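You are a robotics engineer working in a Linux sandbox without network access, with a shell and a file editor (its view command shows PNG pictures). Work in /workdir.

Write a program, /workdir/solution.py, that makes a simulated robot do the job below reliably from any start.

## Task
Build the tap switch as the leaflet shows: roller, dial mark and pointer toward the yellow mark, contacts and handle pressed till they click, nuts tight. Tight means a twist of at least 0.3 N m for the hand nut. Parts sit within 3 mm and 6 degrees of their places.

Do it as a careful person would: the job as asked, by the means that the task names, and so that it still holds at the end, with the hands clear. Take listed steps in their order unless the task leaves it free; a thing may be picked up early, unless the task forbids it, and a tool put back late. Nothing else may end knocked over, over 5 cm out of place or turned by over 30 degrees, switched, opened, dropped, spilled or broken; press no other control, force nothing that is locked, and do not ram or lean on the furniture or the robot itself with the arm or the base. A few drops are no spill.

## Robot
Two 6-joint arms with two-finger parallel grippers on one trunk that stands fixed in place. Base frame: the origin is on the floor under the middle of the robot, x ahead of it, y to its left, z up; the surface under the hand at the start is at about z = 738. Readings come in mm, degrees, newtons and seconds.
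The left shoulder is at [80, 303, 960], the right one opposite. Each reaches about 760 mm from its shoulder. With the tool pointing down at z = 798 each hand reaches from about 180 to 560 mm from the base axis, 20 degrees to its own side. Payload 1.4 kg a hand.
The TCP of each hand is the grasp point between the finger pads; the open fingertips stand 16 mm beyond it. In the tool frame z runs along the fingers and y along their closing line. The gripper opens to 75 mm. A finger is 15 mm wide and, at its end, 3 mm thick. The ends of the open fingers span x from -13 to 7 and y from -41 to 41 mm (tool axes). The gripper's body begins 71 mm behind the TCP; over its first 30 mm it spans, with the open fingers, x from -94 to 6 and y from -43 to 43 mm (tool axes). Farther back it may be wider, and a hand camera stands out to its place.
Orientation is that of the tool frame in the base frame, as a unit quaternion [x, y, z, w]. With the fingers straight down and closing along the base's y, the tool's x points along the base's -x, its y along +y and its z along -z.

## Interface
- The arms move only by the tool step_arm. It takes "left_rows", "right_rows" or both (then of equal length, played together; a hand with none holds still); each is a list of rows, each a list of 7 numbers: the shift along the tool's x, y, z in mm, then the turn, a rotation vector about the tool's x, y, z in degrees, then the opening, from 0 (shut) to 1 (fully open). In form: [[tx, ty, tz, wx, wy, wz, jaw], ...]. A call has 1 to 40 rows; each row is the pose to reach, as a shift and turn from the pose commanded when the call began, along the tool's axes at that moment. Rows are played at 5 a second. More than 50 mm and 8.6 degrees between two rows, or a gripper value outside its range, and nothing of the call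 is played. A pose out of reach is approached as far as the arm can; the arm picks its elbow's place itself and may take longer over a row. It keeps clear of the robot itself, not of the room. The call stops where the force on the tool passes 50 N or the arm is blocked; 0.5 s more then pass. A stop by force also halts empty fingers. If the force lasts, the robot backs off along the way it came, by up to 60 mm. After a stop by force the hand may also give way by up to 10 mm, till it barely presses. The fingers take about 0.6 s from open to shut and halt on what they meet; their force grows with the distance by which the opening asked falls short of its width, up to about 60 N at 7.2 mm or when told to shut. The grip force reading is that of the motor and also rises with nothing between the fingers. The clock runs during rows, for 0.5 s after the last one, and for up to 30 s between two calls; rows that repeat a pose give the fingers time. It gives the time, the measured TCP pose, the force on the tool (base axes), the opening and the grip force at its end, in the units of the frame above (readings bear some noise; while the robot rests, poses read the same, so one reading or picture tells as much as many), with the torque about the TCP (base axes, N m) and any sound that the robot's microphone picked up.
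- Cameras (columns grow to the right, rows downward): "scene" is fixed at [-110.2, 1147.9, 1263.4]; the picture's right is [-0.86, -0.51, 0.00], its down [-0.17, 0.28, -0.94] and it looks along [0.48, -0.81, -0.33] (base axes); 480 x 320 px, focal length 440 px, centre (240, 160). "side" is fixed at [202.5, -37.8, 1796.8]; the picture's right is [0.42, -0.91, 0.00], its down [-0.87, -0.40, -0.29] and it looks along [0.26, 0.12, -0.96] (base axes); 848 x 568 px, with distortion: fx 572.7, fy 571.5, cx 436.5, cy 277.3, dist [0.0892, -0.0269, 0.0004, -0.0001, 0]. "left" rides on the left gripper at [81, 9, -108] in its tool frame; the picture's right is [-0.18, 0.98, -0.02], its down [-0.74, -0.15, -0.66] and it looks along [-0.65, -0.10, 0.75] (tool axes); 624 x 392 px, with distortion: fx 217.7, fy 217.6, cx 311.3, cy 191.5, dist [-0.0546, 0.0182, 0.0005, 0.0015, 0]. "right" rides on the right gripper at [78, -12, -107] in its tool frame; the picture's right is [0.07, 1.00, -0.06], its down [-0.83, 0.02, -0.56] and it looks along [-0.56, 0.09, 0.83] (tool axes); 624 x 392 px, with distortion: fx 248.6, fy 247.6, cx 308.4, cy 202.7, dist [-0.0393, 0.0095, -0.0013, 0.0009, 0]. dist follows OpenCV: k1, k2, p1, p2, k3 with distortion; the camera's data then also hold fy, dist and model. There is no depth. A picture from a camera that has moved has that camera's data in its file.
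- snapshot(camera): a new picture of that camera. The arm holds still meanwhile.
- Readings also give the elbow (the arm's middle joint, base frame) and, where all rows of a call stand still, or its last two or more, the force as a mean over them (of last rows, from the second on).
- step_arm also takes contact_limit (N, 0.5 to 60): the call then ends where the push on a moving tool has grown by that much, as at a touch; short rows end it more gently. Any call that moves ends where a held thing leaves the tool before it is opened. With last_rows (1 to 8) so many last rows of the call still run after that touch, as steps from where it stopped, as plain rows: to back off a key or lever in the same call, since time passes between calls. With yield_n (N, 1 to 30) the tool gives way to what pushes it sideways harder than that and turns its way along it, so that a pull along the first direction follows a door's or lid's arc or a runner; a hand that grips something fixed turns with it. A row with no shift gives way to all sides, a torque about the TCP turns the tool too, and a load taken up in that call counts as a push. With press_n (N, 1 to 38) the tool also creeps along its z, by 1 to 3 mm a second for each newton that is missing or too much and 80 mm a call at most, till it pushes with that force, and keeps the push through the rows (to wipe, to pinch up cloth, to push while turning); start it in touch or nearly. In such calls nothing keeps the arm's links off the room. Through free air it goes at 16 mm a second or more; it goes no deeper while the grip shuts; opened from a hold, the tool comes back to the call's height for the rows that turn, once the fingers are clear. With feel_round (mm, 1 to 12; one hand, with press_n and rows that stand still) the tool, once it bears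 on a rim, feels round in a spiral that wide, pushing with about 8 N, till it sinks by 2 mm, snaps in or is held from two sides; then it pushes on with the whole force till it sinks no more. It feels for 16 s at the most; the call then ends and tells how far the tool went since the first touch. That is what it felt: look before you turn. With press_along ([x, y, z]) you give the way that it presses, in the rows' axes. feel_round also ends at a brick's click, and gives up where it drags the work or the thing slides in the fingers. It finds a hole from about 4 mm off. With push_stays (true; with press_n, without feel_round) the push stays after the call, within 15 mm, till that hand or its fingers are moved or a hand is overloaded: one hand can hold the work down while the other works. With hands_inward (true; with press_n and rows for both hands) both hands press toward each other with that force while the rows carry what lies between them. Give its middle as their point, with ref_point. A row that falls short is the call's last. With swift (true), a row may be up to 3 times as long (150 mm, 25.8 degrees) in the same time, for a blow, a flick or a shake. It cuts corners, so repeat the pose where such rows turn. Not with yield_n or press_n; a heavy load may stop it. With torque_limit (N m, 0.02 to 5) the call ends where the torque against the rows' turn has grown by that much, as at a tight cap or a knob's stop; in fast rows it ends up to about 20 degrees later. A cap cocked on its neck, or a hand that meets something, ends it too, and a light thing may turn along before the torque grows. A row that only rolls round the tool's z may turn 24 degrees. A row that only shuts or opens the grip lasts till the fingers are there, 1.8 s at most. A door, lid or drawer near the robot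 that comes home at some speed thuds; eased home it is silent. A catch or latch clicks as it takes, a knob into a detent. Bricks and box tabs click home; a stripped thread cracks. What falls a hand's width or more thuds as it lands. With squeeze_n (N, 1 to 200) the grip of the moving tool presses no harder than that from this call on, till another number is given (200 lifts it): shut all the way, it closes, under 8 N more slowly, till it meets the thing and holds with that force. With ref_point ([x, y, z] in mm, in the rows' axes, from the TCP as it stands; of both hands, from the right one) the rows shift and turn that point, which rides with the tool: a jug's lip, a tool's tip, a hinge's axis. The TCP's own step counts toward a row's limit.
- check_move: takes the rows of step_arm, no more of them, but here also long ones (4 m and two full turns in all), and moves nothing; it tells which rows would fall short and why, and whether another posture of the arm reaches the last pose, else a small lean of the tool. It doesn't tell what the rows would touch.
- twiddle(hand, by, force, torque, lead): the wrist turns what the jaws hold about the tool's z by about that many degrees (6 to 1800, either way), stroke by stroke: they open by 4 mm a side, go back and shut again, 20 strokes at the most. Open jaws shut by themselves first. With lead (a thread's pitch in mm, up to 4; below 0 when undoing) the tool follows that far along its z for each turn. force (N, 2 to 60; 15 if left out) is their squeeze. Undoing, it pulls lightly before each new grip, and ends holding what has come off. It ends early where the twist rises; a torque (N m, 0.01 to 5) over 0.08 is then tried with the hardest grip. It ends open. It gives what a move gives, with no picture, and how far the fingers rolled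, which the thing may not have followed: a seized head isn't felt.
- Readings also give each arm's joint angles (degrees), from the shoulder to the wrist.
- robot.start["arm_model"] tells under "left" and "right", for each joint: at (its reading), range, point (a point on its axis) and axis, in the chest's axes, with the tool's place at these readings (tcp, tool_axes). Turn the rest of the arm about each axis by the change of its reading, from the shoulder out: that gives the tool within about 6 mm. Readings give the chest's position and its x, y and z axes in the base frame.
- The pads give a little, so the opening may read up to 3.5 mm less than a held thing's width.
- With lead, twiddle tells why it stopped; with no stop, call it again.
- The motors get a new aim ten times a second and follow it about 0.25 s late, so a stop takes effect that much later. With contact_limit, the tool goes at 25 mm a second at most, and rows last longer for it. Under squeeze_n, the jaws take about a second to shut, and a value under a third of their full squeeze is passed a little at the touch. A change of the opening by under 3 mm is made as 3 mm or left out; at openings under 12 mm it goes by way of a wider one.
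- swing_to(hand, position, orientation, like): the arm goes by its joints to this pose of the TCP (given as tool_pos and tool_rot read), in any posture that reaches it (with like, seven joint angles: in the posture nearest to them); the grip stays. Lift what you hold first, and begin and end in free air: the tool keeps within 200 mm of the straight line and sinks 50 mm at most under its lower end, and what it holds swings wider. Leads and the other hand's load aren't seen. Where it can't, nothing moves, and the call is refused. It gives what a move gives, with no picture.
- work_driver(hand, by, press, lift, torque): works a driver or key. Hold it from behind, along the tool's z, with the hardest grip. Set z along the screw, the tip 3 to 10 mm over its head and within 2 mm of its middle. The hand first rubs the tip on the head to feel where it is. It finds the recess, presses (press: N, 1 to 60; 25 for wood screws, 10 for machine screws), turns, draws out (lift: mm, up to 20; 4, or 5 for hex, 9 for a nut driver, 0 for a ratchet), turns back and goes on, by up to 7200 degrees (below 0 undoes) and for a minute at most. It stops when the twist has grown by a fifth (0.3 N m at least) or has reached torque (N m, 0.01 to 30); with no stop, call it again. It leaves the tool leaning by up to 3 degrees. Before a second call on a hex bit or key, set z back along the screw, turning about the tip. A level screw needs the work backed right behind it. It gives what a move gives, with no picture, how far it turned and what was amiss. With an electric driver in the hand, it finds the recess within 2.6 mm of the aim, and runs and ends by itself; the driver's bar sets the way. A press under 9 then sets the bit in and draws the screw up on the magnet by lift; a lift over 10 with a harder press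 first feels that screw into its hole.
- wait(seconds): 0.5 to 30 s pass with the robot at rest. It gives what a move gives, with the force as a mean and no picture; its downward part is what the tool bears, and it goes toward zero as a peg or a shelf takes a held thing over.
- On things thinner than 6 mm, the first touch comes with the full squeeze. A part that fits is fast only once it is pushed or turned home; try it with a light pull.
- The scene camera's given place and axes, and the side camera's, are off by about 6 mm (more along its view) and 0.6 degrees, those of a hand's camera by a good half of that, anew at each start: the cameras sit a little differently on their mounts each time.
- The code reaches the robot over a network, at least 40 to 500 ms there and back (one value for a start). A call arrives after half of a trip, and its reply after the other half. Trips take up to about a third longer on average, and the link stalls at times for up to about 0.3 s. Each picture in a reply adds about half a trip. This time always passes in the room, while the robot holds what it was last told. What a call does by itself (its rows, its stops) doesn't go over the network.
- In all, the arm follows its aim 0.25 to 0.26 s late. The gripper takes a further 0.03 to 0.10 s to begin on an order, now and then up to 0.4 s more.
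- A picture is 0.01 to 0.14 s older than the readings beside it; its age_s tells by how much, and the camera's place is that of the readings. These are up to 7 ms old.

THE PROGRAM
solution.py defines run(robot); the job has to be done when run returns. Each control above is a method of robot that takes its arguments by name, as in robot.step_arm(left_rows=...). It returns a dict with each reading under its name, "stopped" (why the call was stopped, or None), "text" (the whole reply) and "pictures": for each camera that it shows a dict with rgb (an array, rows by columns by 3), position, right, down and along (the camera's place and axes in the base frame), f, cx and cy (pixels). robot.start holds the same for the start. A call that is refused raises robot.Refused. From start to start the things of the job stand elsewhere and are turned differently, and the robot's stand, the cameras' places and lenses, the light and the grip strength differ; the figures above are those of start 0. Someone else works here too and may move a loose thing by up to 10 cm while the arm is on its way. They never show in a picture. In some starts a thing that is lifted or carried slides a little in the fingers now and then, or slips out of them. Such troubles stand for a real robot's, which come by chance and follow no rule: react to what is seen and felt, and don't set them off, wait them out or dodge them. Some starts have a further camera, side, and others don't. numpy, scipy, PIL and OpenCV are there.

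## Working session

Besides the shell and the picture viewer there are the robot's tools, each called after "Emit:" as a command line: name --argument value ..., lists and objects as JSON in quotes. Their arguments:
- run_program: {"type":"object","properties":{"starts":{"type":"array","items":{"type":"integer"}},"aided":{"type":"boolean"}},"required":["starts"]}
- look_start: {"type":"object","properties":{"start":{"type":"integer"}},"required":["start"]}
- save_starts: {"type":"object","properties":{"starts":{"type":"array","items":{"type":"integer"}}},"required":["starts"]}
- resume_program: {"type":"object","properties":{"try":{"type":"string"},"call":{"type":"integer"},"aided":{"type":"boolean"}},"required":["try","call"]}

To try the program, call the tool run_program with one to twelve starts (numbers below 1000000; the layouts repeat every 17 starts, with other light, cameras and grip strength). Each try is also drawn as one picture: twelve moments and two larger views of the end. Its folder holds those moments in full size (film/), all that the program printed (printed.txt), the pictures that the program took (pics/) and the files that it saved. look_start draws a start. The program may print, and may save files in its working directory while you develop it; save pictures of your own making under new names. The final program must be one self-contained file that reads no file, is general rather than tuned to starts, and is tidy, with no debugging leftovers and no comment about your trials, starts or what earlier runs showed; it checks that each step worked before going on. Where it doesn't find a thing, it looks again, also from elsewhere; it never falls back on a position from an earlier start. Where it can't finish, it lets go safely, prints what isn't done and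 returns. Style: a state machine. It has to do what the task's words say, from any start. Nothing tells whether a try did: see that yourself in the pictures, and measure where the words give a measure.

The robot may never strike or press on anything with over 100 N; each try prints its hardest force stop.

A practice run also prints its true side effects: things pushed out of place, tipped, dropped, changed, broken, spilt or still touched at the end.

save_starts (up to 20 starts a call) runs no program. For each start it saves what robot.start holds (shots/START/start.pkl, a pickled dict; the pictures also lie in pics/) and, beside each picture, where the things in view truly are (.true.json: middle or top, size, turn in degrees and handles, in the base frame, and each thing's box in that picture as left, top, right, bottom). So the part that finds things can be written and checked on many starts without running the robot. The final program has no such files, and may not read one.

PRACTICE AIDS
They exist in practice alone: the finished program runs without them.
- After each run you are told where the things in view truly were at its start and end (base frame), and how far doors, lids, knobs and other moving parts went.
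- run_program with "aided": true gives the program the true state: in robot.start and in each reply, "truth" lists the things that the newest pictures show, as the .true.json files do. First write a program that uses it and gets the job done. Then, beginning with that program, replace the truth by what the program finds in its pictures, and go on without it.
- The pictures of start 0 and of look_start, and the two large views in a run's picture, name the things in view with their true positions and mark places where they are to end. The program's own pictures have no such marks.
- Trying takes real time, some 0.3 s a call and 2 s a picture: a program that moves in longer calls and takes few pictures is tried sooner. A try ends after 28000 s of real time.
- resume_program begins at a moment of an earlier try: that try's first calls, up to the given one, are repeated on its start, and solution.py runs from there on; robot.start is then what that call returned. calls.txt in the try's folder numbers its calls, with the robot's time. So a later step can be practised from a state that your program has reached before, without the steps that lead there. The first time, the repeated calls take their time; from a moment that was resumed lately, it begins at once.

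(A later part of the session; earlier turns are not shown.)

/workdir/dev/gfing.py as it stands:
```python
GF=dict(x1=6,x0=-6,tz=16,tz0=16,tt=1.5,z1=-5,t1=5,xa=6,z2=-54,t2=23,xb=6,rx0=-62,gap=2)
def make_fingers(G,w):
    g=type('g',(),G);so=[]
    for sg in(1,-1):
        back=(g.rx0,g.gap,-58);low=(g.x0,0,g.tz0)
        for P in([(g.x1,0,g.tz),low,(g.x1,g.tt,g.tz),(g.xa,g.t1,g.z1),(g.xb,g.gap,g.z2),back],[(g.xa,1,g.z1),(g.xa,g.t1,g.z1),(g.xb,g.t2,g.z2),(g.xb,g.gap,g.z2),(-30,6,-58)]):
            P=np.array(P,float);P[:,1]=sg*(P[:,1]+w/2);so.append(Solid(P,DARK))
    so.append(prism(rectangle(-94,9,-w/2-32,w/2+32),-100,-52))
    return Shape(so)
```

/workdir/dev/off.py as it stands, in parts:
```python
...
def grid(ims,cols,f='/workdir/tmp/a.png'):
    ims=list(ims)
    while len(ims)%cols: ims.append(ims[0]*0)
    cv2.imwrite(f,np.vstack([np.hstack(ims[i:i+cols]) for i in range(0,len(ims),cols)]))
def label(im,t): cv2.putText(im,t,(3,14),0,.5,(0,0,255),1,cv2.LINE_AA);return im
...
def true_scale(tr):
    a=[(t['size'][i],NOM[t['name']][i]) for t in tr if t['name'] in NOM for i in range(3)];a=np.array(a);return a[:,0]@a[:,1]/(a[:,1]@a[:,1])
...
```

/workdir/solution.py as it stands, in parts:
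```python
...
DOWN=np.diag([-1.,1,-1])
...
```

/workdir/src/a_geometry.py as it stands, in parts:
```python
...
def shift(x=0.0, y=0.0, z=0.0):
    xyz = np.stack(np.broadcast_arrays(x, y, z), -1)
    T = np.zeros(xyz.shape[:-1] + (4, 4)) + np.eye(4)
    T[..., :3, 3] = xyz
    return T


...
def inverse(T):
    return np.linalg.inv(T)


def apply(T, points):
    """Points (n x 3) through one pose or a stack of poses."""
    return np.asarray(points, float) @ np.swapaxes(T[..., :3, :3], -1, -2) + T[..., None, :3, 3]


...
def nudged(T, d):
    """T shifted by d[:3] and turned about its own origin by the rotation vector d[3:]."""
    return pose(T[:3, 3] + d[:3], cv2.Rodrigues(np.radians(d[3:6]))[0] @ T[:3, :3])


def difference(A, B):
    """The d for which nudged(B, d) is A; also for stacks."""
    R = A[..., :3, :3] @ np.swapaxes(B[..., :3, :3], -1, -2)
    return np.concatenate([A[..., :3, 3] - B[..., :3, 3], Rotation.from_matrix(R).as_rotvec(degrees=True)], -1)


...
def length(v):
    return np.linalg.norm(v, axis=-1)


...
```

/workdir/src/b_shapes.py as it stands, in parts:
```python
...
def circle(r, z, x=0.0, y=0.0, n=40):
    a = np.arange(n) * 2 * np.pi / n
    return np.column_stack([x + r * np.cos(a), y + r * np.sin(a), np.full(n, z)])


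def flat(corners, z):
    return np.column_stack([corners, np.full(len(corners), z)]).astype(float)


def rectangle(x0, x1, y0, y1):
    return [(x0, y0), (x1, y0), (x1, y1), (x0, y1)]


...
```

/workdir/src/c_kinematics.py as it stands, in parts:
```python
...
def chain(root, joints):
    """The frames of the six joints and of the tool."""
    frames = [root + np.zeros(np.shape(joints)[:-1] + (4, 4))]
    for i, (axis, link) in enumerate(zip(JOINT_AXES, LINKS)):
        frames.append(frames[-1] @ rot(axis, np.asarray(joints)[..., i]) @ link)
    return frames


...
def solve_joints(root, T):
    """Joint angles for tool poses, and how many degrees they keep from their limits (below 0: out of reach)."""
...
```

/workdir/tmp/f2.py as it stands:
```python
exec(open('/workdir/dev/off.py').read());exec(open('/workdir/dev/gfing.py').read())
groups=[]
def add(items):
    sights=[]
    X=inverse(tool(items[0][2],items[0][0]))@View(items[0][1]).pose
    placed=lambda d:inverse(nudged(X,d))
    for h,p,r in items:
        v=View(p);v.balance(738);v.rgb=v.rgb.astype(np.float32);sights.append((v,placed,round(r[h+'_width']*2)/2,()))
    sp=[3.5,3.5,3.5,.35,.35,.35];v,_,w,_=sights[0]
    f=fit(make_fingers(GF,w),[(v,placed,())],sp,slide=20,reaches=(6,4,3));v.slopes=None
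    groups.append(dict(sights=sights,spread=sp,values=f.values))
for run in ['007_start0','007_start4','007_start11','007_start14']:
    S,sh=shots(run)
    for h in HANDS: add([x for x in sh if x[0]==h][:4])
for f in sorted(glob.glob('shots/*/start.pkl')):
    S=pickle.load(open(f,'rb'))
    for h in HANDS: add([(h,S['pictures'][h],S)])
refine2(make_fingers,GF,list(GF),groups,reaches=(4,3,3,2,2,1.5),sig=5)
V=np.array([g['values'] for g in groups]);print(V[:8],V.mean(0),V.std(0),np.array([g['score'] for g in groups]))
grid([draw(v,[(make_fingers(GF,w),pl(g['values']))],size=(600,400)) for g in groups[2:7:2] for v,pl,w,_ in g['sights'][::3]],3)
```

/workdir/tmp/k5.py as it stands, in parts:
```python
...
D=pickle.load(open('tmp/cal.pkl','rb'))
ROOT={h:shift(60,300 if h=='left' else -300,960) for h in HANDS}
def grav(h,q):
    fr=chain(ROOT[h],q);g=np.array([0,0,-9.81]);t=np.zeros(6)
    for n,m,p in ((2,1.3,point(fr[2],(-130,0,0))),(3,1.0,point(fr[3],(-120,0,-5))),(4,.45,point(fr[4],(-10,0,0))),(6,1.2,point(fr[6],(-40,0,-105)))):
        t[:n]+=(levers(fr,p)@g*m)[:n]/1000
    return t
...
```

View /workdir/tmp/a.png

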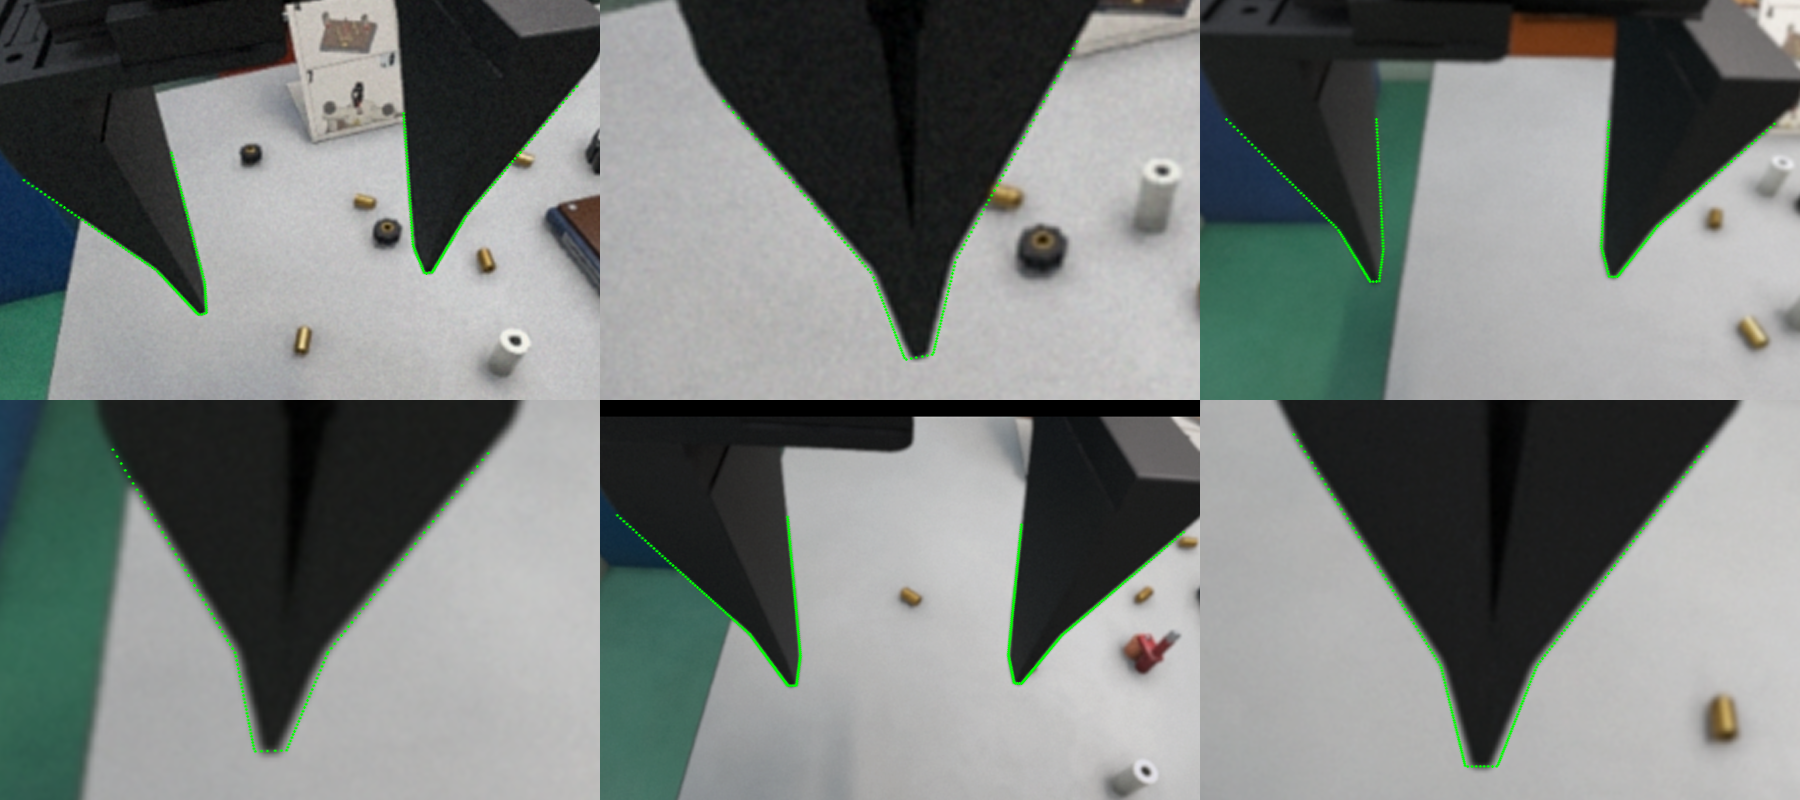

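```bash
cd /workdir && sed -i "1s/.*/GF={'x1': 5.78, 'x0': -6.82, 'tz': 14.45, 'tz0': 14.43, 'tt': 2.74, 'z1': -14.14, 't1': 6.76, 'xa': 7.23, 'z2': -54.57, 't2': 22.43, 'xb': 8.41, 'rx0': -64.94, 'gap': 1.42,'w0':0}/; s/(P\[:,1\]+w\/2)/(P[:,1]+w\/2+g.w0)/" dev/gfing.py && sed -i 's/\[:4\])$/[:3])/; s/\[::3\]\]/[::2]]/' tmp/f2.py && cat >> tmp/f2.py <<'EOF'
out=[]
for g in groups[:8]:
    H=np.zeros((6,6));b=np.zeros(6)
    for v,pl,w,_ in g['sights']:
        f=fit(make_fingers(GF,w),[(v,pl,())],g['spread'],start=g['values'],reaches=(2,1.5));H+=f.information;print(f.values,end=' ')
    print();out.append((g['values'],H))
pickle.dump(out,open('tmp/fing.pkl','wb'))
EOF
python tmp/f2.py
cat > tmp/k6.py <<'EOF'
exec(open('/workdir/tmp/k5.py').read().split('for run in D')[0])
FI=pickle.load(open('tmp/fing.pkl','rb'))
for run in D:
    tr=[t for t in D[run][0] if 'base' in t['name']][0];B0=shift(*tr['centre'][:2],tr['foot_top_z'][0]+26*true_scale(D[run][0]))@rot('z',tr['yaw']);print(tr)
    for h in HANDS:
        fv,fH=FI.pop(0)
        O=[o for o in D[run][1:] if o['h']==h and o['score']>.7 and length(o['T'][:3,3])<400]
        X=np.mean([inverse(chain(ROOT[h],o['q'])[-1])@o['cam'] for o in O],0);X[:3,:3]=Rotation.from_matrix(X[:3,:3]).as_matrix()
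        Q=solve_joints(ROOT[h],np.array([o['cam'] for o in O])@inverse(X))[0];TG=np.array([grav(h,q) for q in Q]);SG=np.sign([o['q']-o['qprev'] for o in O])
        TT=np.array([o['T'] for o in O]);L=np.array([np.linalg.cholesky(np.linalg.inv(9*np.linalg.inv(o['info'])+np.diag([.3]*3+[.08]*3)**2)).T for o in O])
        def res(x,m,raw=False):
            q=Q+x[12:18]+m[0]*x[18:24]*TG+m[1]*x[24:30]*SG+m[2]*x[30:36]*np.tanh(TG/.05)
            T=TT.copy();T[:,:3,3]*=1+x[36]/100
            Bw=chain(ROOT[h],q)[-1]@nudged(X,x[6:12])@T
            e=difference(inverse(nudged(B0,x[:6]))@Bw,np.eye(4))
            if raw: return e
            return np.r_[np.einsum('nij,nj->ni',L,e).ravel(),x/np.r_[10,10,10,.01,.01,1,[4]*3,[.5]*3,[2]*6,[.3]*6,[.2]*12,3]]
        print(run,h,len(O))
        for m in ((0,0,0),(1,0,1)):
            r=least_squares(res,np.zeros(37),args=(m,),loss='soft_l1',f_scale=2);x=r.x
            print('  ',m,'cost %.0f'%r.cost,res(x,m,True).std(0),'scale%',x[36].round(2),'base',x[:6],'cam-fing',x[6:12]-fv,'off',x[12:18])
EOF
python tmp/k6.py
```

```text
4 score 0.949 swell [ 0.   -0.05  0.    0.    0.  ] step 2.88
3 score 0.964 swell [ 0.   -0.06  0.    0.    0.  ] step 0.2
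3 score 0.964 swell [ 0.   -0.05  0.    0.    0.  ] step 0.06
2 score 0.964 swell [ 0.   -0.05  0.    0.    0.  ] step 0.29
2 score 0.964 swell [ 0.   -0.05  0.    0.    0.  ] step 0.15
1.5 score 0.964 swell [ 0.   -0.04  0.    0.    0.  ] step 0.12
{'x1': 5.62, 'x0': -7.03, 'tz': 14.52, 'tz0': 14.25, 'tt': 2.73, 'z1': -12.49, 't1': 7.45, 'xa': 5.84, 'z2': -53.38, 't2': 24.36, 'xb': 6.07, 'rx0': -67.94, 'gap': 2.05, 'w0': 0.08}
sd {'x1': 0.4, 'x0': 0.42, 'tz': 0.42, 'tz0': 0.43, 'tt': 0.08, 'z1': 0.43, 't1': 0.11, 'xa': 0.4, 'z2': 3.98, 't2': 1.66, 'xb': 0.42, 'rx0': 0.89, 'gap': 0.18, 'w0': 0.07}
[[-0.27  1.32 -2.47  0.04 -0.18 -0.28]
 [ 3.16 -0.19 -7.46  0.04  0.49  0.38]
 [ 0.42  0.34  2.89  0.09 -0.   -0.2 ]
 [-2.19 -0.32 -0.81  0.6  -0.11  0.12]
 [-0.23  0.29  0.13 -0.29  0.43 -0.2 ]
 [ 0.5   0.97  0.79 -0.06  0.17 -0.06]
 [-0.52 -6.31  3.31  0.05  0.16 -0.06]
 [-3.02 -1.95  3.21  0.17 -0.23  0.01]] [ 0.04 -0.69 -0.03 -0.01 -0.    0.02] [2.99 2.33 3.37 0.18 0.18 0.12] [0.96 0.99 0.97 0.96 0.93 0.98 0.96 0.98 0.98 0.98 0.96 0.98 0.89 0.97 0.96 0.97 0.97 0.96 0.98 0.96 0.94 0.98 0.88 0.94 0.96 0.99 0.94 0.97 0.99 0.97 0.96 0.94 0.97 0.97 0.95 0.91 0.91 0.99 0.99
 0.99 0.97 0.97 0.94 0.96 0.98 0.98 0.95 0.95 0.96 0.97 0.95 0.99 0.97 0.99 0.98 0.95 0.98 0.95 0.95 0.94 0.97 0.96 0.98 0.99 0.98 0.99 0.95 0.98 0.97 0.97 0.98 0.98 0.96 0.98 0.94 0.97 0.95 0.93
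 0.95 0.99 0.96 0.99]
[-0.34  1.68 -2.21  0.08 -0.2  -0.14] [-0.42  1.45 -2.49  0.06 -0.09 -0.22] [-0.41  1.45 -2.38  0.07 -0.14 -0.22] 
[ 3.23 -0.7  -7.49 -0.06  0.42  0.22] [ 3.24 -0.38 -7.44  0.02  0.42  0.29] [ 2.97 -0.31 -7.17  0.02  0.48  0.3 ] 
[ 0.45  0.46  2.93  0.11 -0.04 -0.16] [ 0.39  0.54  2.83  0.12  0.03 -0.11] [ 0.42  0.3   2.77  0.08  0.04 -0.22] 
[-2.29 -0.79 -0.68  0.51 -0.1  -0.03] [-2.3  -0.63 -0.71  0.53 -0.07  0.  ] [-2.25 -0.39 -0.84  0.58 -0.07  0.09] 
[ 0.04  0.72 -0.18 -0.25  0.28 -0.05] [ 0.11  0.33 -0.23 -0.29  0.27 -0.2 ] [-0.01  0.48 -0.18 -0.21  0.25 -0.16] 
[ 0.49  1.    0.75 -0.05  0.17 -0.06] [ 0.58  1.03  0.73 -0.04  0.15 -0.04] [ 0.55  1.02  0.91 -0.09  0.15 -0.01] 
[-0.36 -6.22  3.09  0.07  0.07 -0.03] [-0.36 -6.25  3.04  0.07  0.1  -0.04] [-0.37 -6.38  3.13  0.07  0.08 -0.12] 
[-3.05 -1.9   3.17  0.19 -0.22  0.02] [-3.03 -1.97  3.22  0.14 -0.22  0.01] [-3.1  -1.92  3.23  0.18 -0.17  0.01] 
{'name': 'tap switch base', 'centre': [348.0, 56.0, 788.0], 'size': [204.0, 145.0, 99.0], 'yaw': -5.0, 'tilt': 0, 'foot_top_z': [738.0, 837.0]}
007_start0 left 36
   (0, 0, 0) cost 121 [0.64 0.62 0.77 0.25 0.25 0.14] scale% -0.7 base [10.12 -3.74 -0.18 -0.01  0.01 -0.15] cam-fing [ 1.9   0.23 -2.21 -0.02 -0.3   0.33] off [-0.21 -0.07  0.42 -3.52 -0.83  1.84]
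   (1, 0, 1) cost 91 [0.5  0.48 0.61 0.24 0.24 0.13] scale% -1.39 base [ 8.69 -2.15  3.96 -0.01  0.01 -0.19] cam-fing [ 1.1   0.02 -0.74 -0.06 -0.34  0.34] off [-0.18 -1.32  0.62 -2.92 -0.82  1.9 ]
007_start0 right 36
   (0, 0, 0) cost 175 [0.91 0.58 0.66 0.25 0.18 0.15] scale% -0.82 base [9.29 3.5  0.21 0.01 0.01 0.33] cam-fing [ 1.44 -0.02 -1.96  0.08 -0.15 -0.39] off [ 0.1   0.56 -0.14 -2.65  0.29 -0.04]
   (1, 0, 1) cost 152 [0.8  0.55 0.73 0.25 0.19 0.15] scale% -1.89 base [6.36 0.28 5.44 0.01 0.01 0.33] cam-fing [ 0.41 -0.05 -0.91  0.06 -0.19 -0.38] off [ 0.15 -1.7   0.22 -2.47  0.26 -0.01]
{'name': 'tap switch base', 'centre': [394.0, 123.0, 788.0], 'size': [190.0, 135.0, 92.0], 'yaw': -177.0, 'tilt': 0, 'foot_top_z': [742.0, 834.0]}
007_start4 left 36
   (0, 0, 0) cost 90 [0.53 0.62 0.63 0.44 0.24 0.12] scale% -0.77 base [14.04 -3.81 -0.38 -0.    0.   -0.02] cam-fing [ 1.54 -0.03 -1.8   0.04 -0.31  0.09] off [-0.45 -0.42  0.45 -3.94  0.43 -1.91]
   (1, 0, 1) cost 76 [0.53 0.54 0.38 0.38 0.25 0.12] scale% -1.59 base [11.43 -2.65  5.06 -0.    0.   -0.04] cam-fing [ 0.43 -0.26 -2.63  0.02 -0.31  0.09] off [-0.45 -1.71  0.87 -3.58  0.41 -1.91]
007_start4 right 35
   (0, 0, 0) cost 225 [1.07 0.89 0.59 0.25 0.21 0.17] scale% -0.83 base [-9.62 -3.3   3.61  0.01  0.01 -0.43] cam-fing [ 1.01  0.19 -2.14  0.09 -0.1  -0.2 ] off [-0.11  0.53  0.15  2.93 -1.63 -1.63]
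   (1, 0, 1) cost 203 [1.01 0.86 0.53 0.25 0.2  0.19] scale% -1.17 base [-8.97 -2.26  2.38  0.01  0.01 -0.48] cam-fing [ 0.75  0.28 -0.96  0.16 -0.09 -0.2 ] off [-0.04  0.95 -1.57  2.89 -1.67 -1.54]
{'name': 'tap switch base', 'centre': [404.0, -116.0, 781.0], 'size': [203.0, 144.0, 98.0], 'yaw': -4.0, 'tilt': 0, 'foot_top_z': [732.0, 830.0]}
007_start11 left 36
   (0, 0, 0) cost 180 [1.65 0.77 0.63 0.35 0.24 0.16] scale% -1.81 base [17.07 -7.47  4.31 -0.    0.   -0.54] cam-fing [ 0.61 -0.15 -3.    0.09 -0.28  0.06] off [ 0.01  0.96 -1.21 -3.48 -1.39 -2.64]
   (1, 0, 1) cost 168 [1.62 0.68 0.66 0.32 0.21 0.13] scale% -2.28 base [14.71 -5.19  7.68 -0.    0.   -0.57] cam-fing [ 0.14 -0.12 -1.    0.1  -0.3   0.05] off [-0.04 -1.03 -1.32 -3.01 -1.38 -2.65]
007_start11 right 36
   (0, 0, 0) cost 111 [0.69 0.62 0.63 0.24 0.18 0.11] scale% -0.72 base [ 2.24  3.39 -0.14  0.    0.   -0.13] cam-fing [ 1.49  1.37 -2.53  0.08  0.01  0.02] off [-0.01  0.    0.49 -1.26  0.56  0.58]
   (1, 0, 1) cost 76 [0.48 0.53 0.45 0.24 0.17 0.11] scale% -1.07 base [ 1.68  3.09  1.5   0.    0.   -0.13] cam-fing [ 1.29  1.36 -0.91  0.09 -0.04  0.02] off [ 0.01 -0.61  0.68 -0.93  0.54  0.61]
{'name': 'tap switch base', 'centre': [447.0, -28.0, 781.0], 'size': [185.0, 132.0, 90.0], 'yaw': -178.0, 'tilt': 0, 'foot_top_z': [736.0, 826.0]}
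007_start14 left 36
   (0, 0, 0) cost 144 [0.74 0.61 0.47 0.33 0.29 0.14] scale% -1.46 base [-10.69   0.11   8.68  -0.     0.01   0.56] cam-fing [ 0.3   0.9  -1.51  0.1  -0.25  0.29] off [-0.02  0.04 -0.53  3.33  0.71  1.18]
   (1, 0, 1) cost 117 [0.6  0.55 0.44 0.34 0.26 0.13] scale% -1.64 base [-10.64   0.53   8.07  -0.01   0.01   0.5 ] cam-fing [ 0.13  0.63 -0.49  0.11 -0.28  0.31] off [ 0.06 -0.5  -0.02  3.08  0.66  1.31]
007_start14 right 36
   (0, 0, 0) cost 168 [0.9  0.86 0.84 0.26 0.29 0.13] scale% -0.54 base [-8.49 -5.89  0.83  0.    0.01 -0.12] cam-fing [ 2.16 -0.12 -1.38 -0.26  0.23 -0.09] off [ 0.54 -0.15  0.84  1.62 -2.68 -3.1 ]
   (1, 0, 1) cost 126 [0.68 0.74 0.72 0.24 0.28 0.12] scale% -1.01 base [-8.33 -5.97  3.31  0.    0.01 -0.1 ] cam-fing [ 2.09  0.01 -0.02 -0.25  0.15 -0.09] off [ 0.48 -0.38  0.88  2.04 -2.63 -3.18]
```

```bash
cd /workdir && sed -i "1s/.*/GF={'x1': 5.62, 'x0': -7.03, 'tz': 14.52, 'tz0': 14.25, 'tt': 2.73, 'z1': -12.49, 't1': 7.45, 'xa': 5.84, 'z2': -53.38, 't2': 24.36, 'xb': 6.07, 'rx0': -67.94, 'gap': 2.05, 'w0': 0.08}/" dev/gfing.py && cat > tmp/k7.py <<'EOF'
exec(open('/workdir/tmp/k5.py').read().split('for run in D')[0])
FI=pickle.load(open('tmp/fing.pkl','rb'))
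names=['sag','dir','gsign','gain','sin2','cos2','links','tilt','quad'];SG_=dict(sag=.3,dir=.2,gsign=.3,gain=1,sin2=.5,cos2=.5,links=3,tilt=1,quad=1)
models=[()]+[(n,) for n in names]+[('gsign','dir'),('gsign','gain'),('gsign','sag'),('gsign','sin2','cos2'),('gsign','tilt'),tuple(names)]
R={m:[] for m in models};L0=list(LINKS);PA={m:[] for m in models}
for run in D:
    tr=[t for t in D[run][0] if 'base' in t['name']][0];B0=shift(*tr['centre'][:2],tr['foot_top_z'][0]+27.5*true_scale(D[run][0]))@rot('z',tr['yaw'])
    for h in HANDS:
        fv,fH=FI.pop(0)
        O=[o for o in D[run][1:] if o['h']==h and o['score']>.8 and o['share']>.45 and length(o['T'][:3,3])<400]
        LINKS[:]=L0
        X=np.mean([inverse(chain(ROOT[h],o['q'])[-1])@o['cam'] for o in O],0);X[:3,:3]=Rotation.from_matrix(X[:3,:3]).as_matrix()
        Q=solve_joints(ROOT[h],np.array([o['cam'] for o in O])@inverse(X))[0];TG=np.array([grav(h,q) for q in Q]);SG=np.sign([o['q']-o['qprev'] for o in O])
        TT=np.array([o['T'] for o in O]);L=np.array([np.linalg.cholesky(np.linalg.inv(9*np.linalg.inv(o['info'])+np.diag([.2]*3+[.05]*3)**2)).T for o in O])
        def res(x,m,raw=False):
            p={n:np.zeros(6) for n in names};p.update({n:x[19+6*i:25+6*i] for i,n in enumerate(m)});r=np.radians(Q-Q.mean(0))
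            q=Q+x[12:18]+p['sag']*TG+p['dir']*SG+p['gsign']*np.tanh(TG/.05)+p['gain']*r+p['sin2']*np.sin(2*r)+p['cos2']*np.cos(2*r)+p['quad']*r*r
            l=p['links'];LINKS[:]=[L0[0],L0[1]@shift(l[0],l[4]),L0[2]@shift(l[1]),L0[3]@shift(l[2],0,l[3]),shift(0,l[5]),L0[5]]
            T=TT.copy();T[:,:3,3]*=.988+x[18]/100
            Bw=chain(ROOT[h]@rot('x',p['tilt'][0])@rot('y',p['tilt'][1]),q)[-1]@nudged(X,x[6:12])@T
            e=difference(inverse(nudged(B0,x[:6]))@Bw,np.eye(4))
            if raw: return e
            return np.r_[np.einsum('nij,nj->ni',L,e).ravel(),x/np.r_[10,10,10,.01,.01,1,[4]*3,[.5]*3,.7,.7,.7,3,3,3,3,[SG_[n] for n in m for _ in range(6)]]]
        for m in models:
            r=least_squares(res,np.zeros(19+6*len(m)),args=(m,),loss='soft_l1',f_scale=2);x=r.x
            R[m].append(np.r_[r.cost,1.48*np.median(abs(res(x,m,True)),0),x[18],x[6:12]-fv]);PA[m].append(x)
for m in models: print(m[:3],np.mean(R[m],0),np.std(R[m],0)[7:])
print(np.array(PA[('gsign','dir')]))
EOF
python tmp/k7.py
```

```text
() [190.84   0.8    0.7    0.64   0.42   0.51   0.16   0.27   1.36   0.34  -2.14   0.03  -0.15   0.03] [0.36 0.48 0.53 0.48 0.12 0.19 0.21]
('sag',) [171.71   0.72   0.65   0.59   0.4    0.48   0.16  -0.23   0.93   0.34  -1.27   0.04  -0.17   0.03] [0.42 0.64 0.52 0.79 0.11 0.18 0.21]
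('dir',) [172.57   0.74   0.58   0.65   0.39   0.52   0.14   0.18   1.23   0.32  -1.8    0.03  -0.15   0.03] [0.35 0.52 0.51 0.62 0.11 0.18 0.21]
('gsign',) [169.92   0.77   0.66   0.61   0.43   0.48   0.15   0.24   1.53   0.27  -0.82   0.03  -0.17   0.03] [0.29 0.55 0.44 0.86 0.12 0.16 0.21]
('gain',) [171.81   0.72   0.64   0.57   0.42   0.47   0.16  -0.16   1.01   0.31  -1.86   0.03  -0.17   0.03] [0.63 0.71 0.51 1.01 0.1  0.2  0.21]
('sin2',) [171.     0.68   0.64   0.59   0.41   0.45   0.16   0.18   1.35   0.34  -1.44   0.05  -0.15   0.03] [0.45 0.46 0.5  1.45 0.11 0.2  0.21]
('cos2',) [179.31   0.75   0.72   0.69   0.4    0.5    0.15   0.21   1.34   0.33  -2.15   0.04  -0.15   0.03] [0.45 0.55 0.57 0.39 0.11 0.19 0.2 ]
('links',) [162.29   0.72   0.68   0.66   0.34   0.31   0.16  -1.07  -0.58   0.25  -2.17   0.01  -0.1    0.03] [0.75 1.05 0.67 0.97 0.16 0.19 0.19]
('tilt',) [159.     0.74   0.72   0.57   0.27   0.22   0.15   0.02   0.55   0.18  -2.62  -0.01  -0.06   0.04] [0.3  0.61 0.8  0.36 0.15 0.21 0.19]
('quad',) [179.76   0.76   0.72   0.68   0.41   0.5    0.15   0.22   1.35   0.31  -2.15   0.03  -0.15   0.03] [0.46 0.53 0.58 0.4  0.11 0.19 0.2 ]
('gsign', 'dir') [154.54   0.66   0.58   0.62   0.4    0.48   0.14   0.13   1.37   0.27  -0.71   0.03  -0.17   0.03] [0.24 0.59 0.43 0.95 0.11 0.17 0.21]
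('gsign', 'gain') [153.59   0.68   0.63   0.58   0.42   0.46   0.15  -0.01   1.28   0.27  -1.77   0.04  -0.18   0.03] [0.73 0.79 0.42 1.   0.1  0.18 0.21]
('gsign', 'sag') [154.79   0.68   0.62   0.56   0.41   0.48   0.15  -0.23   1.     0.27  -1.07   0.04  -0.19   0.03] [0.41 0.58 0.43 0.75 0.12 0.17 0.21]
('gsign', 'sin2', 'cos2') [144.19   0.62   0.6    0.61   0.4    0.46   0.15   0.06   1.3    0.29  -1.97   0.06  -0.16   0.03] [0.61 0.53 0.44 1.45 0.13 0.2  0.21]
('gsign', 'tilt') [137.81   0.7    0.59   0.55   0.27   0.19   0.13  -0.02   0.73   0.09  -1.19  -0.    -0.1    0.04] [0.22 0.66 0.67 0.76 0.14 0.19 0.19]
('sag', 'dir', 'gsign') [88.1   0.53  0.46  0.57  0.24  0.17  0.1  -1.38 -0.73  0.18  0.62  0.03 -0.17  0.03] [1.07 1.32 0.51 1.31 0.13 0.18 0.2 ]
[[ 10.7   -3.26  -0.43  -0.01   0.01  -0.06   1.73   1.41  -2.33   0.02  -0.53   0.01  -0.09  -0.12  -0.19  -2.79  -0.84   1.91   0.34   0.    -0.02  -0.03   0.11   0.09   0.07  -0.04   0.08   0.04
   -0.    -0.02  -0.03]
 [  9.62   3.82  -2.25   0.01   0.02   0.22   4.37  -0.34  -8.07   0.11   0.34   0.     0.07   0.57  -0.17  -2.78   0.31   0.03   0.03  -0.     0.1   -0.03   0.1    0.02   0.21  -0.07   0.01   0.01
   -0.03  -0.07  -0.  ]
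 [ 15.24  -2.71  -2.    -0.     0.     0.24   2.08   0.42   1.75   0.14  -0.36  -0.06  -0.23  -0.16   0.13  -3.83   0.45  -1.99   0.2   -0.    -0.03   0.02   0.06   0.03   0.19  -0.08   0.01   0.
   -0.    -0.04   0.03]
 [ -9.14  -2.17   0.85   0.01   0.01  -0.43  -1.42  -0.37  -2.61   0.65  -0.14  -0.03  -0.03   0.7   -0.03   2.68  -1.66  -1.61   0.28   0.     0.12  -0.01   0.12  -0.21   0.     0.04  -0.04  -0.
   -0.    -0.1    0.07]
 [ 16.64  -6.63   4.16  -0.     0.    -0.59   0.26   0.35  -1.88  -0.14   0.17  -0.08   0.01   0.37  -0.91  -3.15  -1.37  -2.67  -0.4   -0.     0.07  -0.14   0.01   0.03   0.04   0.01   0.04  -0.01
   -0.04  -0.09  -0.03]
 [  2.89   3.71  -1.56   0.     0.    -0.11   2.32   2.22  -0.12   0.     0.08  -0.06  -0.01   0.09  -0.01  -0.89   0.56   0.6    0.39  -0.     0.02  -0.     0.11   0.07   0.02  -0.06   0.01  -0.01
   -0.04  -0.03  -0.01]
 [-10.23  -0.38   4.29  -0.     0.01   0.53   0.35  -5.65   2.84   0.18  -0.11   0.2    0.02   0.18  -0.53   3.21   0.66   1.29   0.03  -0.     0.03  -0.09   0.13   0.11  -0.23  -0.03  -0.03  -0.02
   -0.03  -0.05   0.01]
 [ -6.55  -7.    -0.45   0.     0.01  -0.32  -0.84  -1.7    4.32  -0.06  -0.07  -0.02   0.23   0.05   0.17   1.98  -2.6   -3.26   0.21   0.     0.01   0.03   0.17   0.03  -0.28  -0.04  -0.05  -0.03
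   -0.04  -0.02   0.01]]
```

```bash
cd /workdir
cat > tmp/lay.py <<'EOF'
exec(open('/workdir/dev/off.py').read())
import matplotlib
EOF
cat > tmp/lay.py <<'EOF'
exec(open('/workdir/dev/off.py').read())
ims=[];LAY={}
for s in range(17):
    th={}
    for f in glob.glob(f'shots/{s}/pics/*.true.json'):
        j=json.load(open(f));j=j if isinstance(j,list) else j['things']
        for t in j: th[(t['name'],tuple(t['centre']))]=t
    LAY[s]=list(th.values())
    im=np.full((270,440,3),255,np.uint8);k=.38
    px=lambda P:np.round(np.c_[220-k*P[:,1],320-k*P[:,0]]*8).astype(np.int32)
    for y in(300,-300):
        for r in (470,690): cv2.polylines(im,[px(circle(r,0,60,y,90))],True,(220,220,220),1,cv2.LINE_AA,3)
    cv2.polylines(im,[px(flat(rectangle(330-68,330+68,-95,95),0))],True,(0,200,0),1,cv2.LINE_AA,3)
    for t in th.values():
        T=shift(*t['centre'])@rot('z',t['yaw']);a,b=t['size'][0]/2,t['size'][1]/2
        col={'fixed contact':(0,160,220),'rotor':(0,0,255),'spacer':(255,100,0),'hand nut':(0,0,0),'pointer handle':(200,0,200)}.get(t['name'],(90,90,90))
        cv2.polylines(im,[px(apply(T,flat(rectangle(-a,a,-b,b),0)))],True,col,1,cv2.LINE_AA,3)
        if t['name'] in('tap switch base','dial plate','rotor','pointer handle'): cv2.polylines(im,[px(apply(T,[(0,0,0),(0,-b-20,0)]))],False,col,1,cv2.LINE_AA,3)
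    ims.append(label(im,f'{s} n={len(th)}'))
grid(ims,4);pickle.dump(LAY,open('tmp/lay.pkl','wb'));print(LAY[0])
EOF
python tmp/lay.py
```

```text
[{'name': 'tap switch base', 'centre': [348.0, 56.0, 788.0], 'size': [204.0, 145.0, 99.0], 'yaw': -5.0, 'tilt': 0, 'foot_top_z': [738.0, 837.0], 'box': [82, 95, 227, 227]}, {'name': 'rotor', 'centre': [444.0, 317.0, 774.0], 'size': [28.0, 46.0, 72.0], 'yaw': 35.0, 'tilt': 0, 'foot_top_z': [738.0, 810.0], 'box': [308, 162, 330, 193]}, {'name': 'spacer', 'centre': [474.0, 206.0, 762.0], 'size': [24.0, 24.0, 47.0], 'yaw': 33.0, 'tilt': 0, 'foot_top_z': [738.0, 785.0], 'box': [263, 185, 274, 210]}, {'name': 'spacer', 'centre': [651.0, 394.0, 762.0], 'size': [24.0, 24.0, 47.0], 'yaw': -96.0, 'tilt': 0, 'foot_top_z': [738.0, 785.0], 'box': [358, 222, 371, 244]}, {'name': 'dial plate', 'centre': [620.0, -209.0, 757.0], 'size': [193.0, 92.0, 9.0], 'yaw': -87.0, 'tilt': 0, 'foot_top_z': [752.0, 761.0], 'box': [117, 244, 182, 264]}, {'name': 'fixed contact', 'centre': [512.0, 30.0, 746.0], 'size': [15.0, 15.0, 26.0], 'yaw': -24.0, 'tilt': 90, 'foot_top_z': [738.0, 753.0], 'box': [199, 210, 208, 221]}, {'name': 'fixed contact', 'centre': [593.0, 98.0, 746.0], 'size': [15.0, 15.0, 26.0], 'yaw': 93.0, 'tilt': 90, 'foot_top_z': [738.0, 753.0]}, {'name': 'fixed contact', 'centre': [496.0, 265.0, 746.0], 'size': [15.0, 15.0, 26.0], 'yaw': 99.0, 'tilt': 90, 'foot_top_z': [738.0, 753.0], 'box': [291, 190, 305, 199]}, {'name': 'fixed contact', 'centre': [761.0, -179.0, 746.0], 'size': [15.0, 15.0, 26.0], 'yaw': 177.0, 'tilt': 90, 'foot_top_z': [738.0, 753.0]}, {'name': 'fixed contact', 'centre': [378.0, 303.0, 746.0], 'size': [15.0, 15.0, 26.0], 'yaw': -84.0, 'tilt': 90, 'foot_top_z': [738.0, 753.0], 'box': [294, 138, 311, 150]}, {'name': 'fixed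 contact', 'centre': [445.0, 252.0, 746.0], 'size': [15.0, 15.0, 26.0], 'yaw': 118.0, 'tilt': 90, 'foot_top_z': [738.0, 753.0], 'box': [278, 172, 291, 185]}, {'name': 'hand nut', 'centre': [316.0, -211.0, 748.0], 'size': [31.0, 31.0, 19.0], 'yaw': -130.0, 'tilt': 0, 'foot_top_z': [738.0, 758.0], 'box': [19, 164, 49, 182]}, {'name': 'hand nut', 'centre': [478.0, 472.0, 748.0], 'size': [31.0, 31.0, 19.0], 'yaw': 45.0, 'tilt': 0, 'foot_top_z': [738.0, 758.0], 'box': [393, 163, 410, 177]}, {'name': 'pointer handle', 'centre': [410.0, -286.0, 751.0], 'size': [24.0, 64.0, 26.0], 'yaw': -3.0, 'tilt': 0, 'foot_top_z': [738.0, 764.0], 'box': [36, 202, 74, 219]}]
```

View /workdir/tmp/a.png

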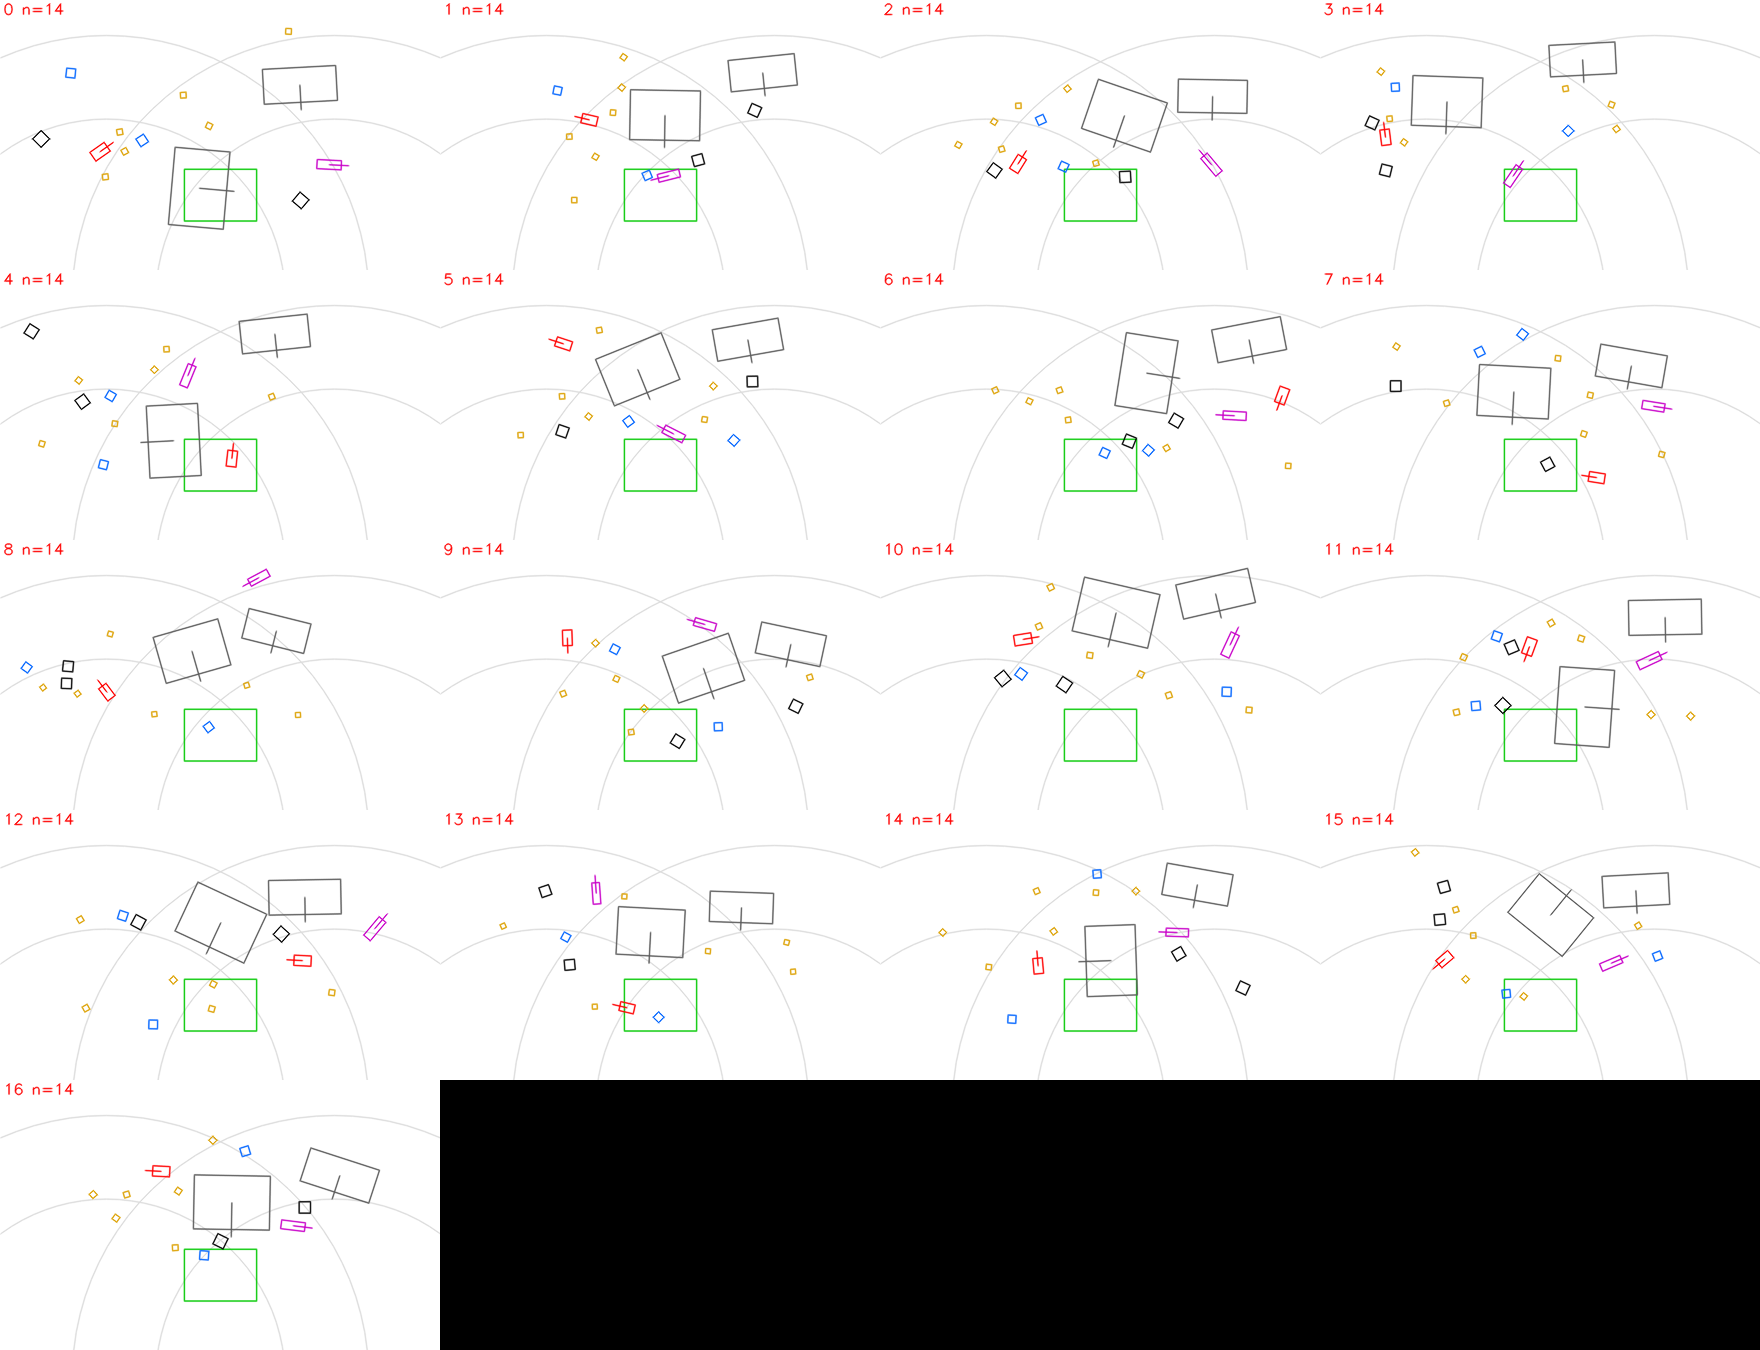

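```bash
cd /workdir && cat > dev/exp5.py <<'EOF'
import pickle
def run(robot):
    rng=np.random.default_rng(0);log=[]
    roots={h:shift(60,300 if h=='left' else -300,960) for h in HANDS};aim={};q0={}
    def jt(r,h):
        q=np.array(r[h+'_joint angles']);s=1 if h=='left' else -1
        return np.array([-s*q[0],q[1],q[3],q[4],s*(q[5]-90),-s*q[6]])
    for h in HANDS:
        T=shift(460,250 if h=='left' else -250,810)@rot('z',30)@rot('y',0 if h=='left' else -30)@DOWN
        r=robot.swing_to(hand=h,position=T[:3,3].tolist(),orientation=Rotation.from_matrix(T[:3,:3]).as_quat().tolist());aim[h]=T;q0[h]=solve_joints(roots[h],T)[0]
    def go(ds,tag):
        k={}
        for h in HANDS:
            Ts=chain(roots[h],q0[h]+np.array(ds))[-1]
            k[h+'_rows']=np.c_[difference(inverse(aim[h])@Ts,np.eye(4)),np.ones(len(ds))].tolist();aim[h]=Ts[-1]
        r=robot.step_arm(**k);log.append((tag,ds[-1],[jt(r,h)-q0[h] for h in HANDS],r['time_s']))
    o=np.ones(6)
    for d in np.r_[0:1.6:.2,1.6:-1.6:-.2,-1.6:.1:.2]: go([o*d],'ramp')
    for i in range(3): go([o*0],'hold')
    for s in(1,-1,1,-1):
        go([o*s*3]*2,'far');go([o*s*d for d in np.linspace(3,0,8)],'slow')
    for a in(2,1.2):
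      for i in range(4):
        t=rng.uniform(-1,1,6);go([t+o*a*(1-j/6)*(-1)**(j+i) for j in range(7) for _ in range(2)],'dither')
    pickle.dump(log,open('log.pkl','wb'))
EOF
cat src/a_* src/c_* dev/exp5.py > solution.py
```

```text
(no output)
```

Emit:
run_program --starts '[0,4]' --aided true

```text
start 0: the program crashed; ended at 33 s after 39 calls; force stops 0; side effects: none; picture: runs/008_start0/film.png
truly, at the start (base frame, mm): tap switch base middle [348.0, 56.0, 788.0], turned -5.0 degrees; rotor middle [444.0, 317.0, 774.0], turned 35.0 degrees; spacer middle [474.0, 206.0, 762.0], turned 33.0 degrees; spacer middle [651.0, 394.0, 762.0], turned -96.0 degrees; dial plate middle [620.0, -209.0, 757.0], turned -87.0 degrees; fixed contact middle [512.0, 30.0, 746.0], turned -24.0 degrees; fixed contact middle [593.0, 98.0, 746.0], turned 93.0 degrees; fixed contact middle [496.0, 265.0, 746.0], turned 99.0 degrees; fixed contact middle [761.0, -179.0, 746.0], turned 177.0 degrees; fixed contact middle [378.0, 303.0, 746.0], turned -84.0 degrees; fixed contact middle [445.0, 252.0, 746.0], turned 118.0 degrees; hand nut middle [316.0, -211.0, 748.0], turned -130.0 degrees; hand nut middle [478.0, 472.0, 748.0], turned 45.0 degrees; pointer handle middle [410.0, -286.0, 751.0], turned -3.0 degrees
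truly, at the end (base frame, mm): tap switch base middle [348.0, 56.0, 788.0], turned -5.0 degrees; rotor middle [444.0, 317.0, 774.0], turned 35.0 degrees; spacer middle [474.0, 206.0, 762.0], turned 33.0 degrees; spacer middle [651.0, 394.0, 762.0], turned -96.0 degrees; dial plate middle [620.0, -209.0, 757.0], turned -87.0 degrees; fixed contact middle [512.0, 30.0, 746.0], turned -24.0 degrees; fixed contact middle [593.0, 98.0, 746.0], turned 93.0 degrees; fixed contact middle [496.0, 265.0, 746.0], turned 99.0 degrees; fixed contact middle [761.0, -179.0, 746.0], turned 177.0 degrees; fixed contact middle [378.0, 303.0, 746.0], turned -84.0 degrees; fixed contact middle [445.0, 252.0, 746.0], turned 118.0 degrees; hand nut middle [316.0, -211.0, 748.0], turned -130.0 degrees; hand nut middle [478.0, 472.0, 748.0], turned 45.0 degrees; pointer handle middle [410.0, -286.0, 751.0], turned -3.0 degrees; leaflet middle [781.0, 104.0, 879.0], turned -90.0 degrees
Traceback (most recent call last):
  File "solution.py", line 138, in run
    go([o*s*3]*2,'far');go([o*s*d for d in np.linspace(3,0,8)],'slow')
    ~~^^^^^^^^^^^^^^^^^
  File "solution.py", line 133, in go
    r=robot.step_arm(**k);log.append((tag,ds[-1],[jt(r,h)-q0[h] for h in HANDS],r['time_s']))
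Refused: row 1 steps farther than a row can; nothing moved

start 4: the program crashed; ended at 32 s after 39 calls; force stops 0; side effects: none; picture: runs/008_start4/film.png
truly, at the start (base frame, mm): tap switch base middle [394.0, 123.0, 788.0], turned -177.0 degrees; rotor middle [347.0, -30.0, 775.0], turned 84.0 degrees; spacer middle [331.0, 308.0, 764.0], turned 76.0 degrees; spacer middle [512.0, 289.0, 764.0], turned -120.0 degrees; dial plate middle [675.0, -143.0, 760.0], turned -84.0 degrees; fixed contact middle [439.0, 278.0, 749.0], turned 173.0 degrees; fixed contact middle [581.0, 174.0, 749.0], turned -136.0 degrees; fixed contact middle [635.0, 142.0, 749.0], turned 3.0 degrees; fixed contact middle [386.0, 470.0, 749.0], turned 163.0 degrees; fixed contact middle [510.0, -135.0, 749.0], turned 110.0 degrees; fixed contact middle [553.0, 373.0, 749.0], turned 52.0 degrees; hand nut middle [497.0, 363.0, 751.0], turned 36.0 degrees; hand nut middle [682.0, 497.0, 751.0], turned 148.0 degrees; pointer handle middle [565.0, 86.0, 754.0], turned 68.0 degrees
truly, at the end (base frame, mm): tap switch base middle [394.0, 123.0, 788.0], turned -177.0 degrees; rotor middle [347.0, -30.0, 775.0], turned 84.0 degrees; spacer middle [331.0, 308.0, 764.0], turned 76.0 degrees; spacer middle [512.0, 289.0, 764.0], turned -120.0 degrees; dial plate middle [675.0, -143.0, 760.0], turned -84.0 degrees; fixed contact middle [439.0, 278.0, 749.0], turned 173.0 degrees; fixed contact middle [581.0, 174.0, 749.0], turned -136.0 degrees; fixed contact middle [635.0, 142.0, 749.0], turned 3.0 degrees; fixed contact middle [386.0, 470.0, 749.0], turned 163.0 degrees; fixed contact middle [510.0, -135.0, 749.0], turned 110.0 degrees; fixed contact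 middle [553.0, 373.0, 749.0], turned 52.0 degrees; hand nut middle [497.0, 363.0, 751.0], turned 36.0 degrees; hand nut middle [682.0, 497.0, 751.0], turned 148.0 degrees; pointer handle middle [565.0, 86.0, 754.0], turned 68.0 degrees; leaflet middle [800.0, 224.0, 866.0], turned -85.0 degrees
Traceback (most recent call last):
  File "solution.py", line 138, in run
    go([o*s*3]*2,'far');go([o*s*d for d in np.linspace(3,0,8)],'slow')
    ~~^^^^^^^^^^^^^^^^^
  File "solution.py", line 133, in go
    r=robot.step_arm(**k);log.append((tag,ds[-1],[jt(r,h)-q0[h] for h in HANDS],r['time_s']))
Refused: row 1 steps farther than a row can; nothing moved
```

```bash
cd /workdir && python - <<'EOF'
import pickle,numpy as np,glob
np.set_printoptions(precision=2,suppress=True,linewidth=200,formatter={'float':lambda x:'%5.2f'%x})
f=sorted(glob.glob('runs/*_start0/log.pkl'))[-1];print(f)
for t,d,m,ts in pickle.load(open(f,'rb')): print(t,'%5.2f'%d[0],m[0]-d,m[1]-d)
f=sorted(glob.glob('runs/*_start4/log.pkl'))[-1];print(f)
for t,d,m,ts in pickle.load(open(f,'rb'))[36:]: print(t,'%5.2f'%d[0],m[0]-d,m[1]-d)
EOF
```

```text
runs/007_start0/log.pklTraceback (most recent call last):
  File "<stdin>", line 4, in <module>
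ValueError: too many values to unpack (expected 4)
```

```bash
cd /workdir && sed -i "s/go(\[o\*s\*3\]\*2,'far')/go([o*s*1.5,o*s*3],'far')/; s/for a in(2,1.2)/for a in(1.1,.7)/; s/rng.uniform(-1,1,6)/rng.uniform(-.5,.5,6)/" dev/exp5.py && cat src/a_* src/c_* dev/exp5.py > solution.py
```

```text
(no output)
```

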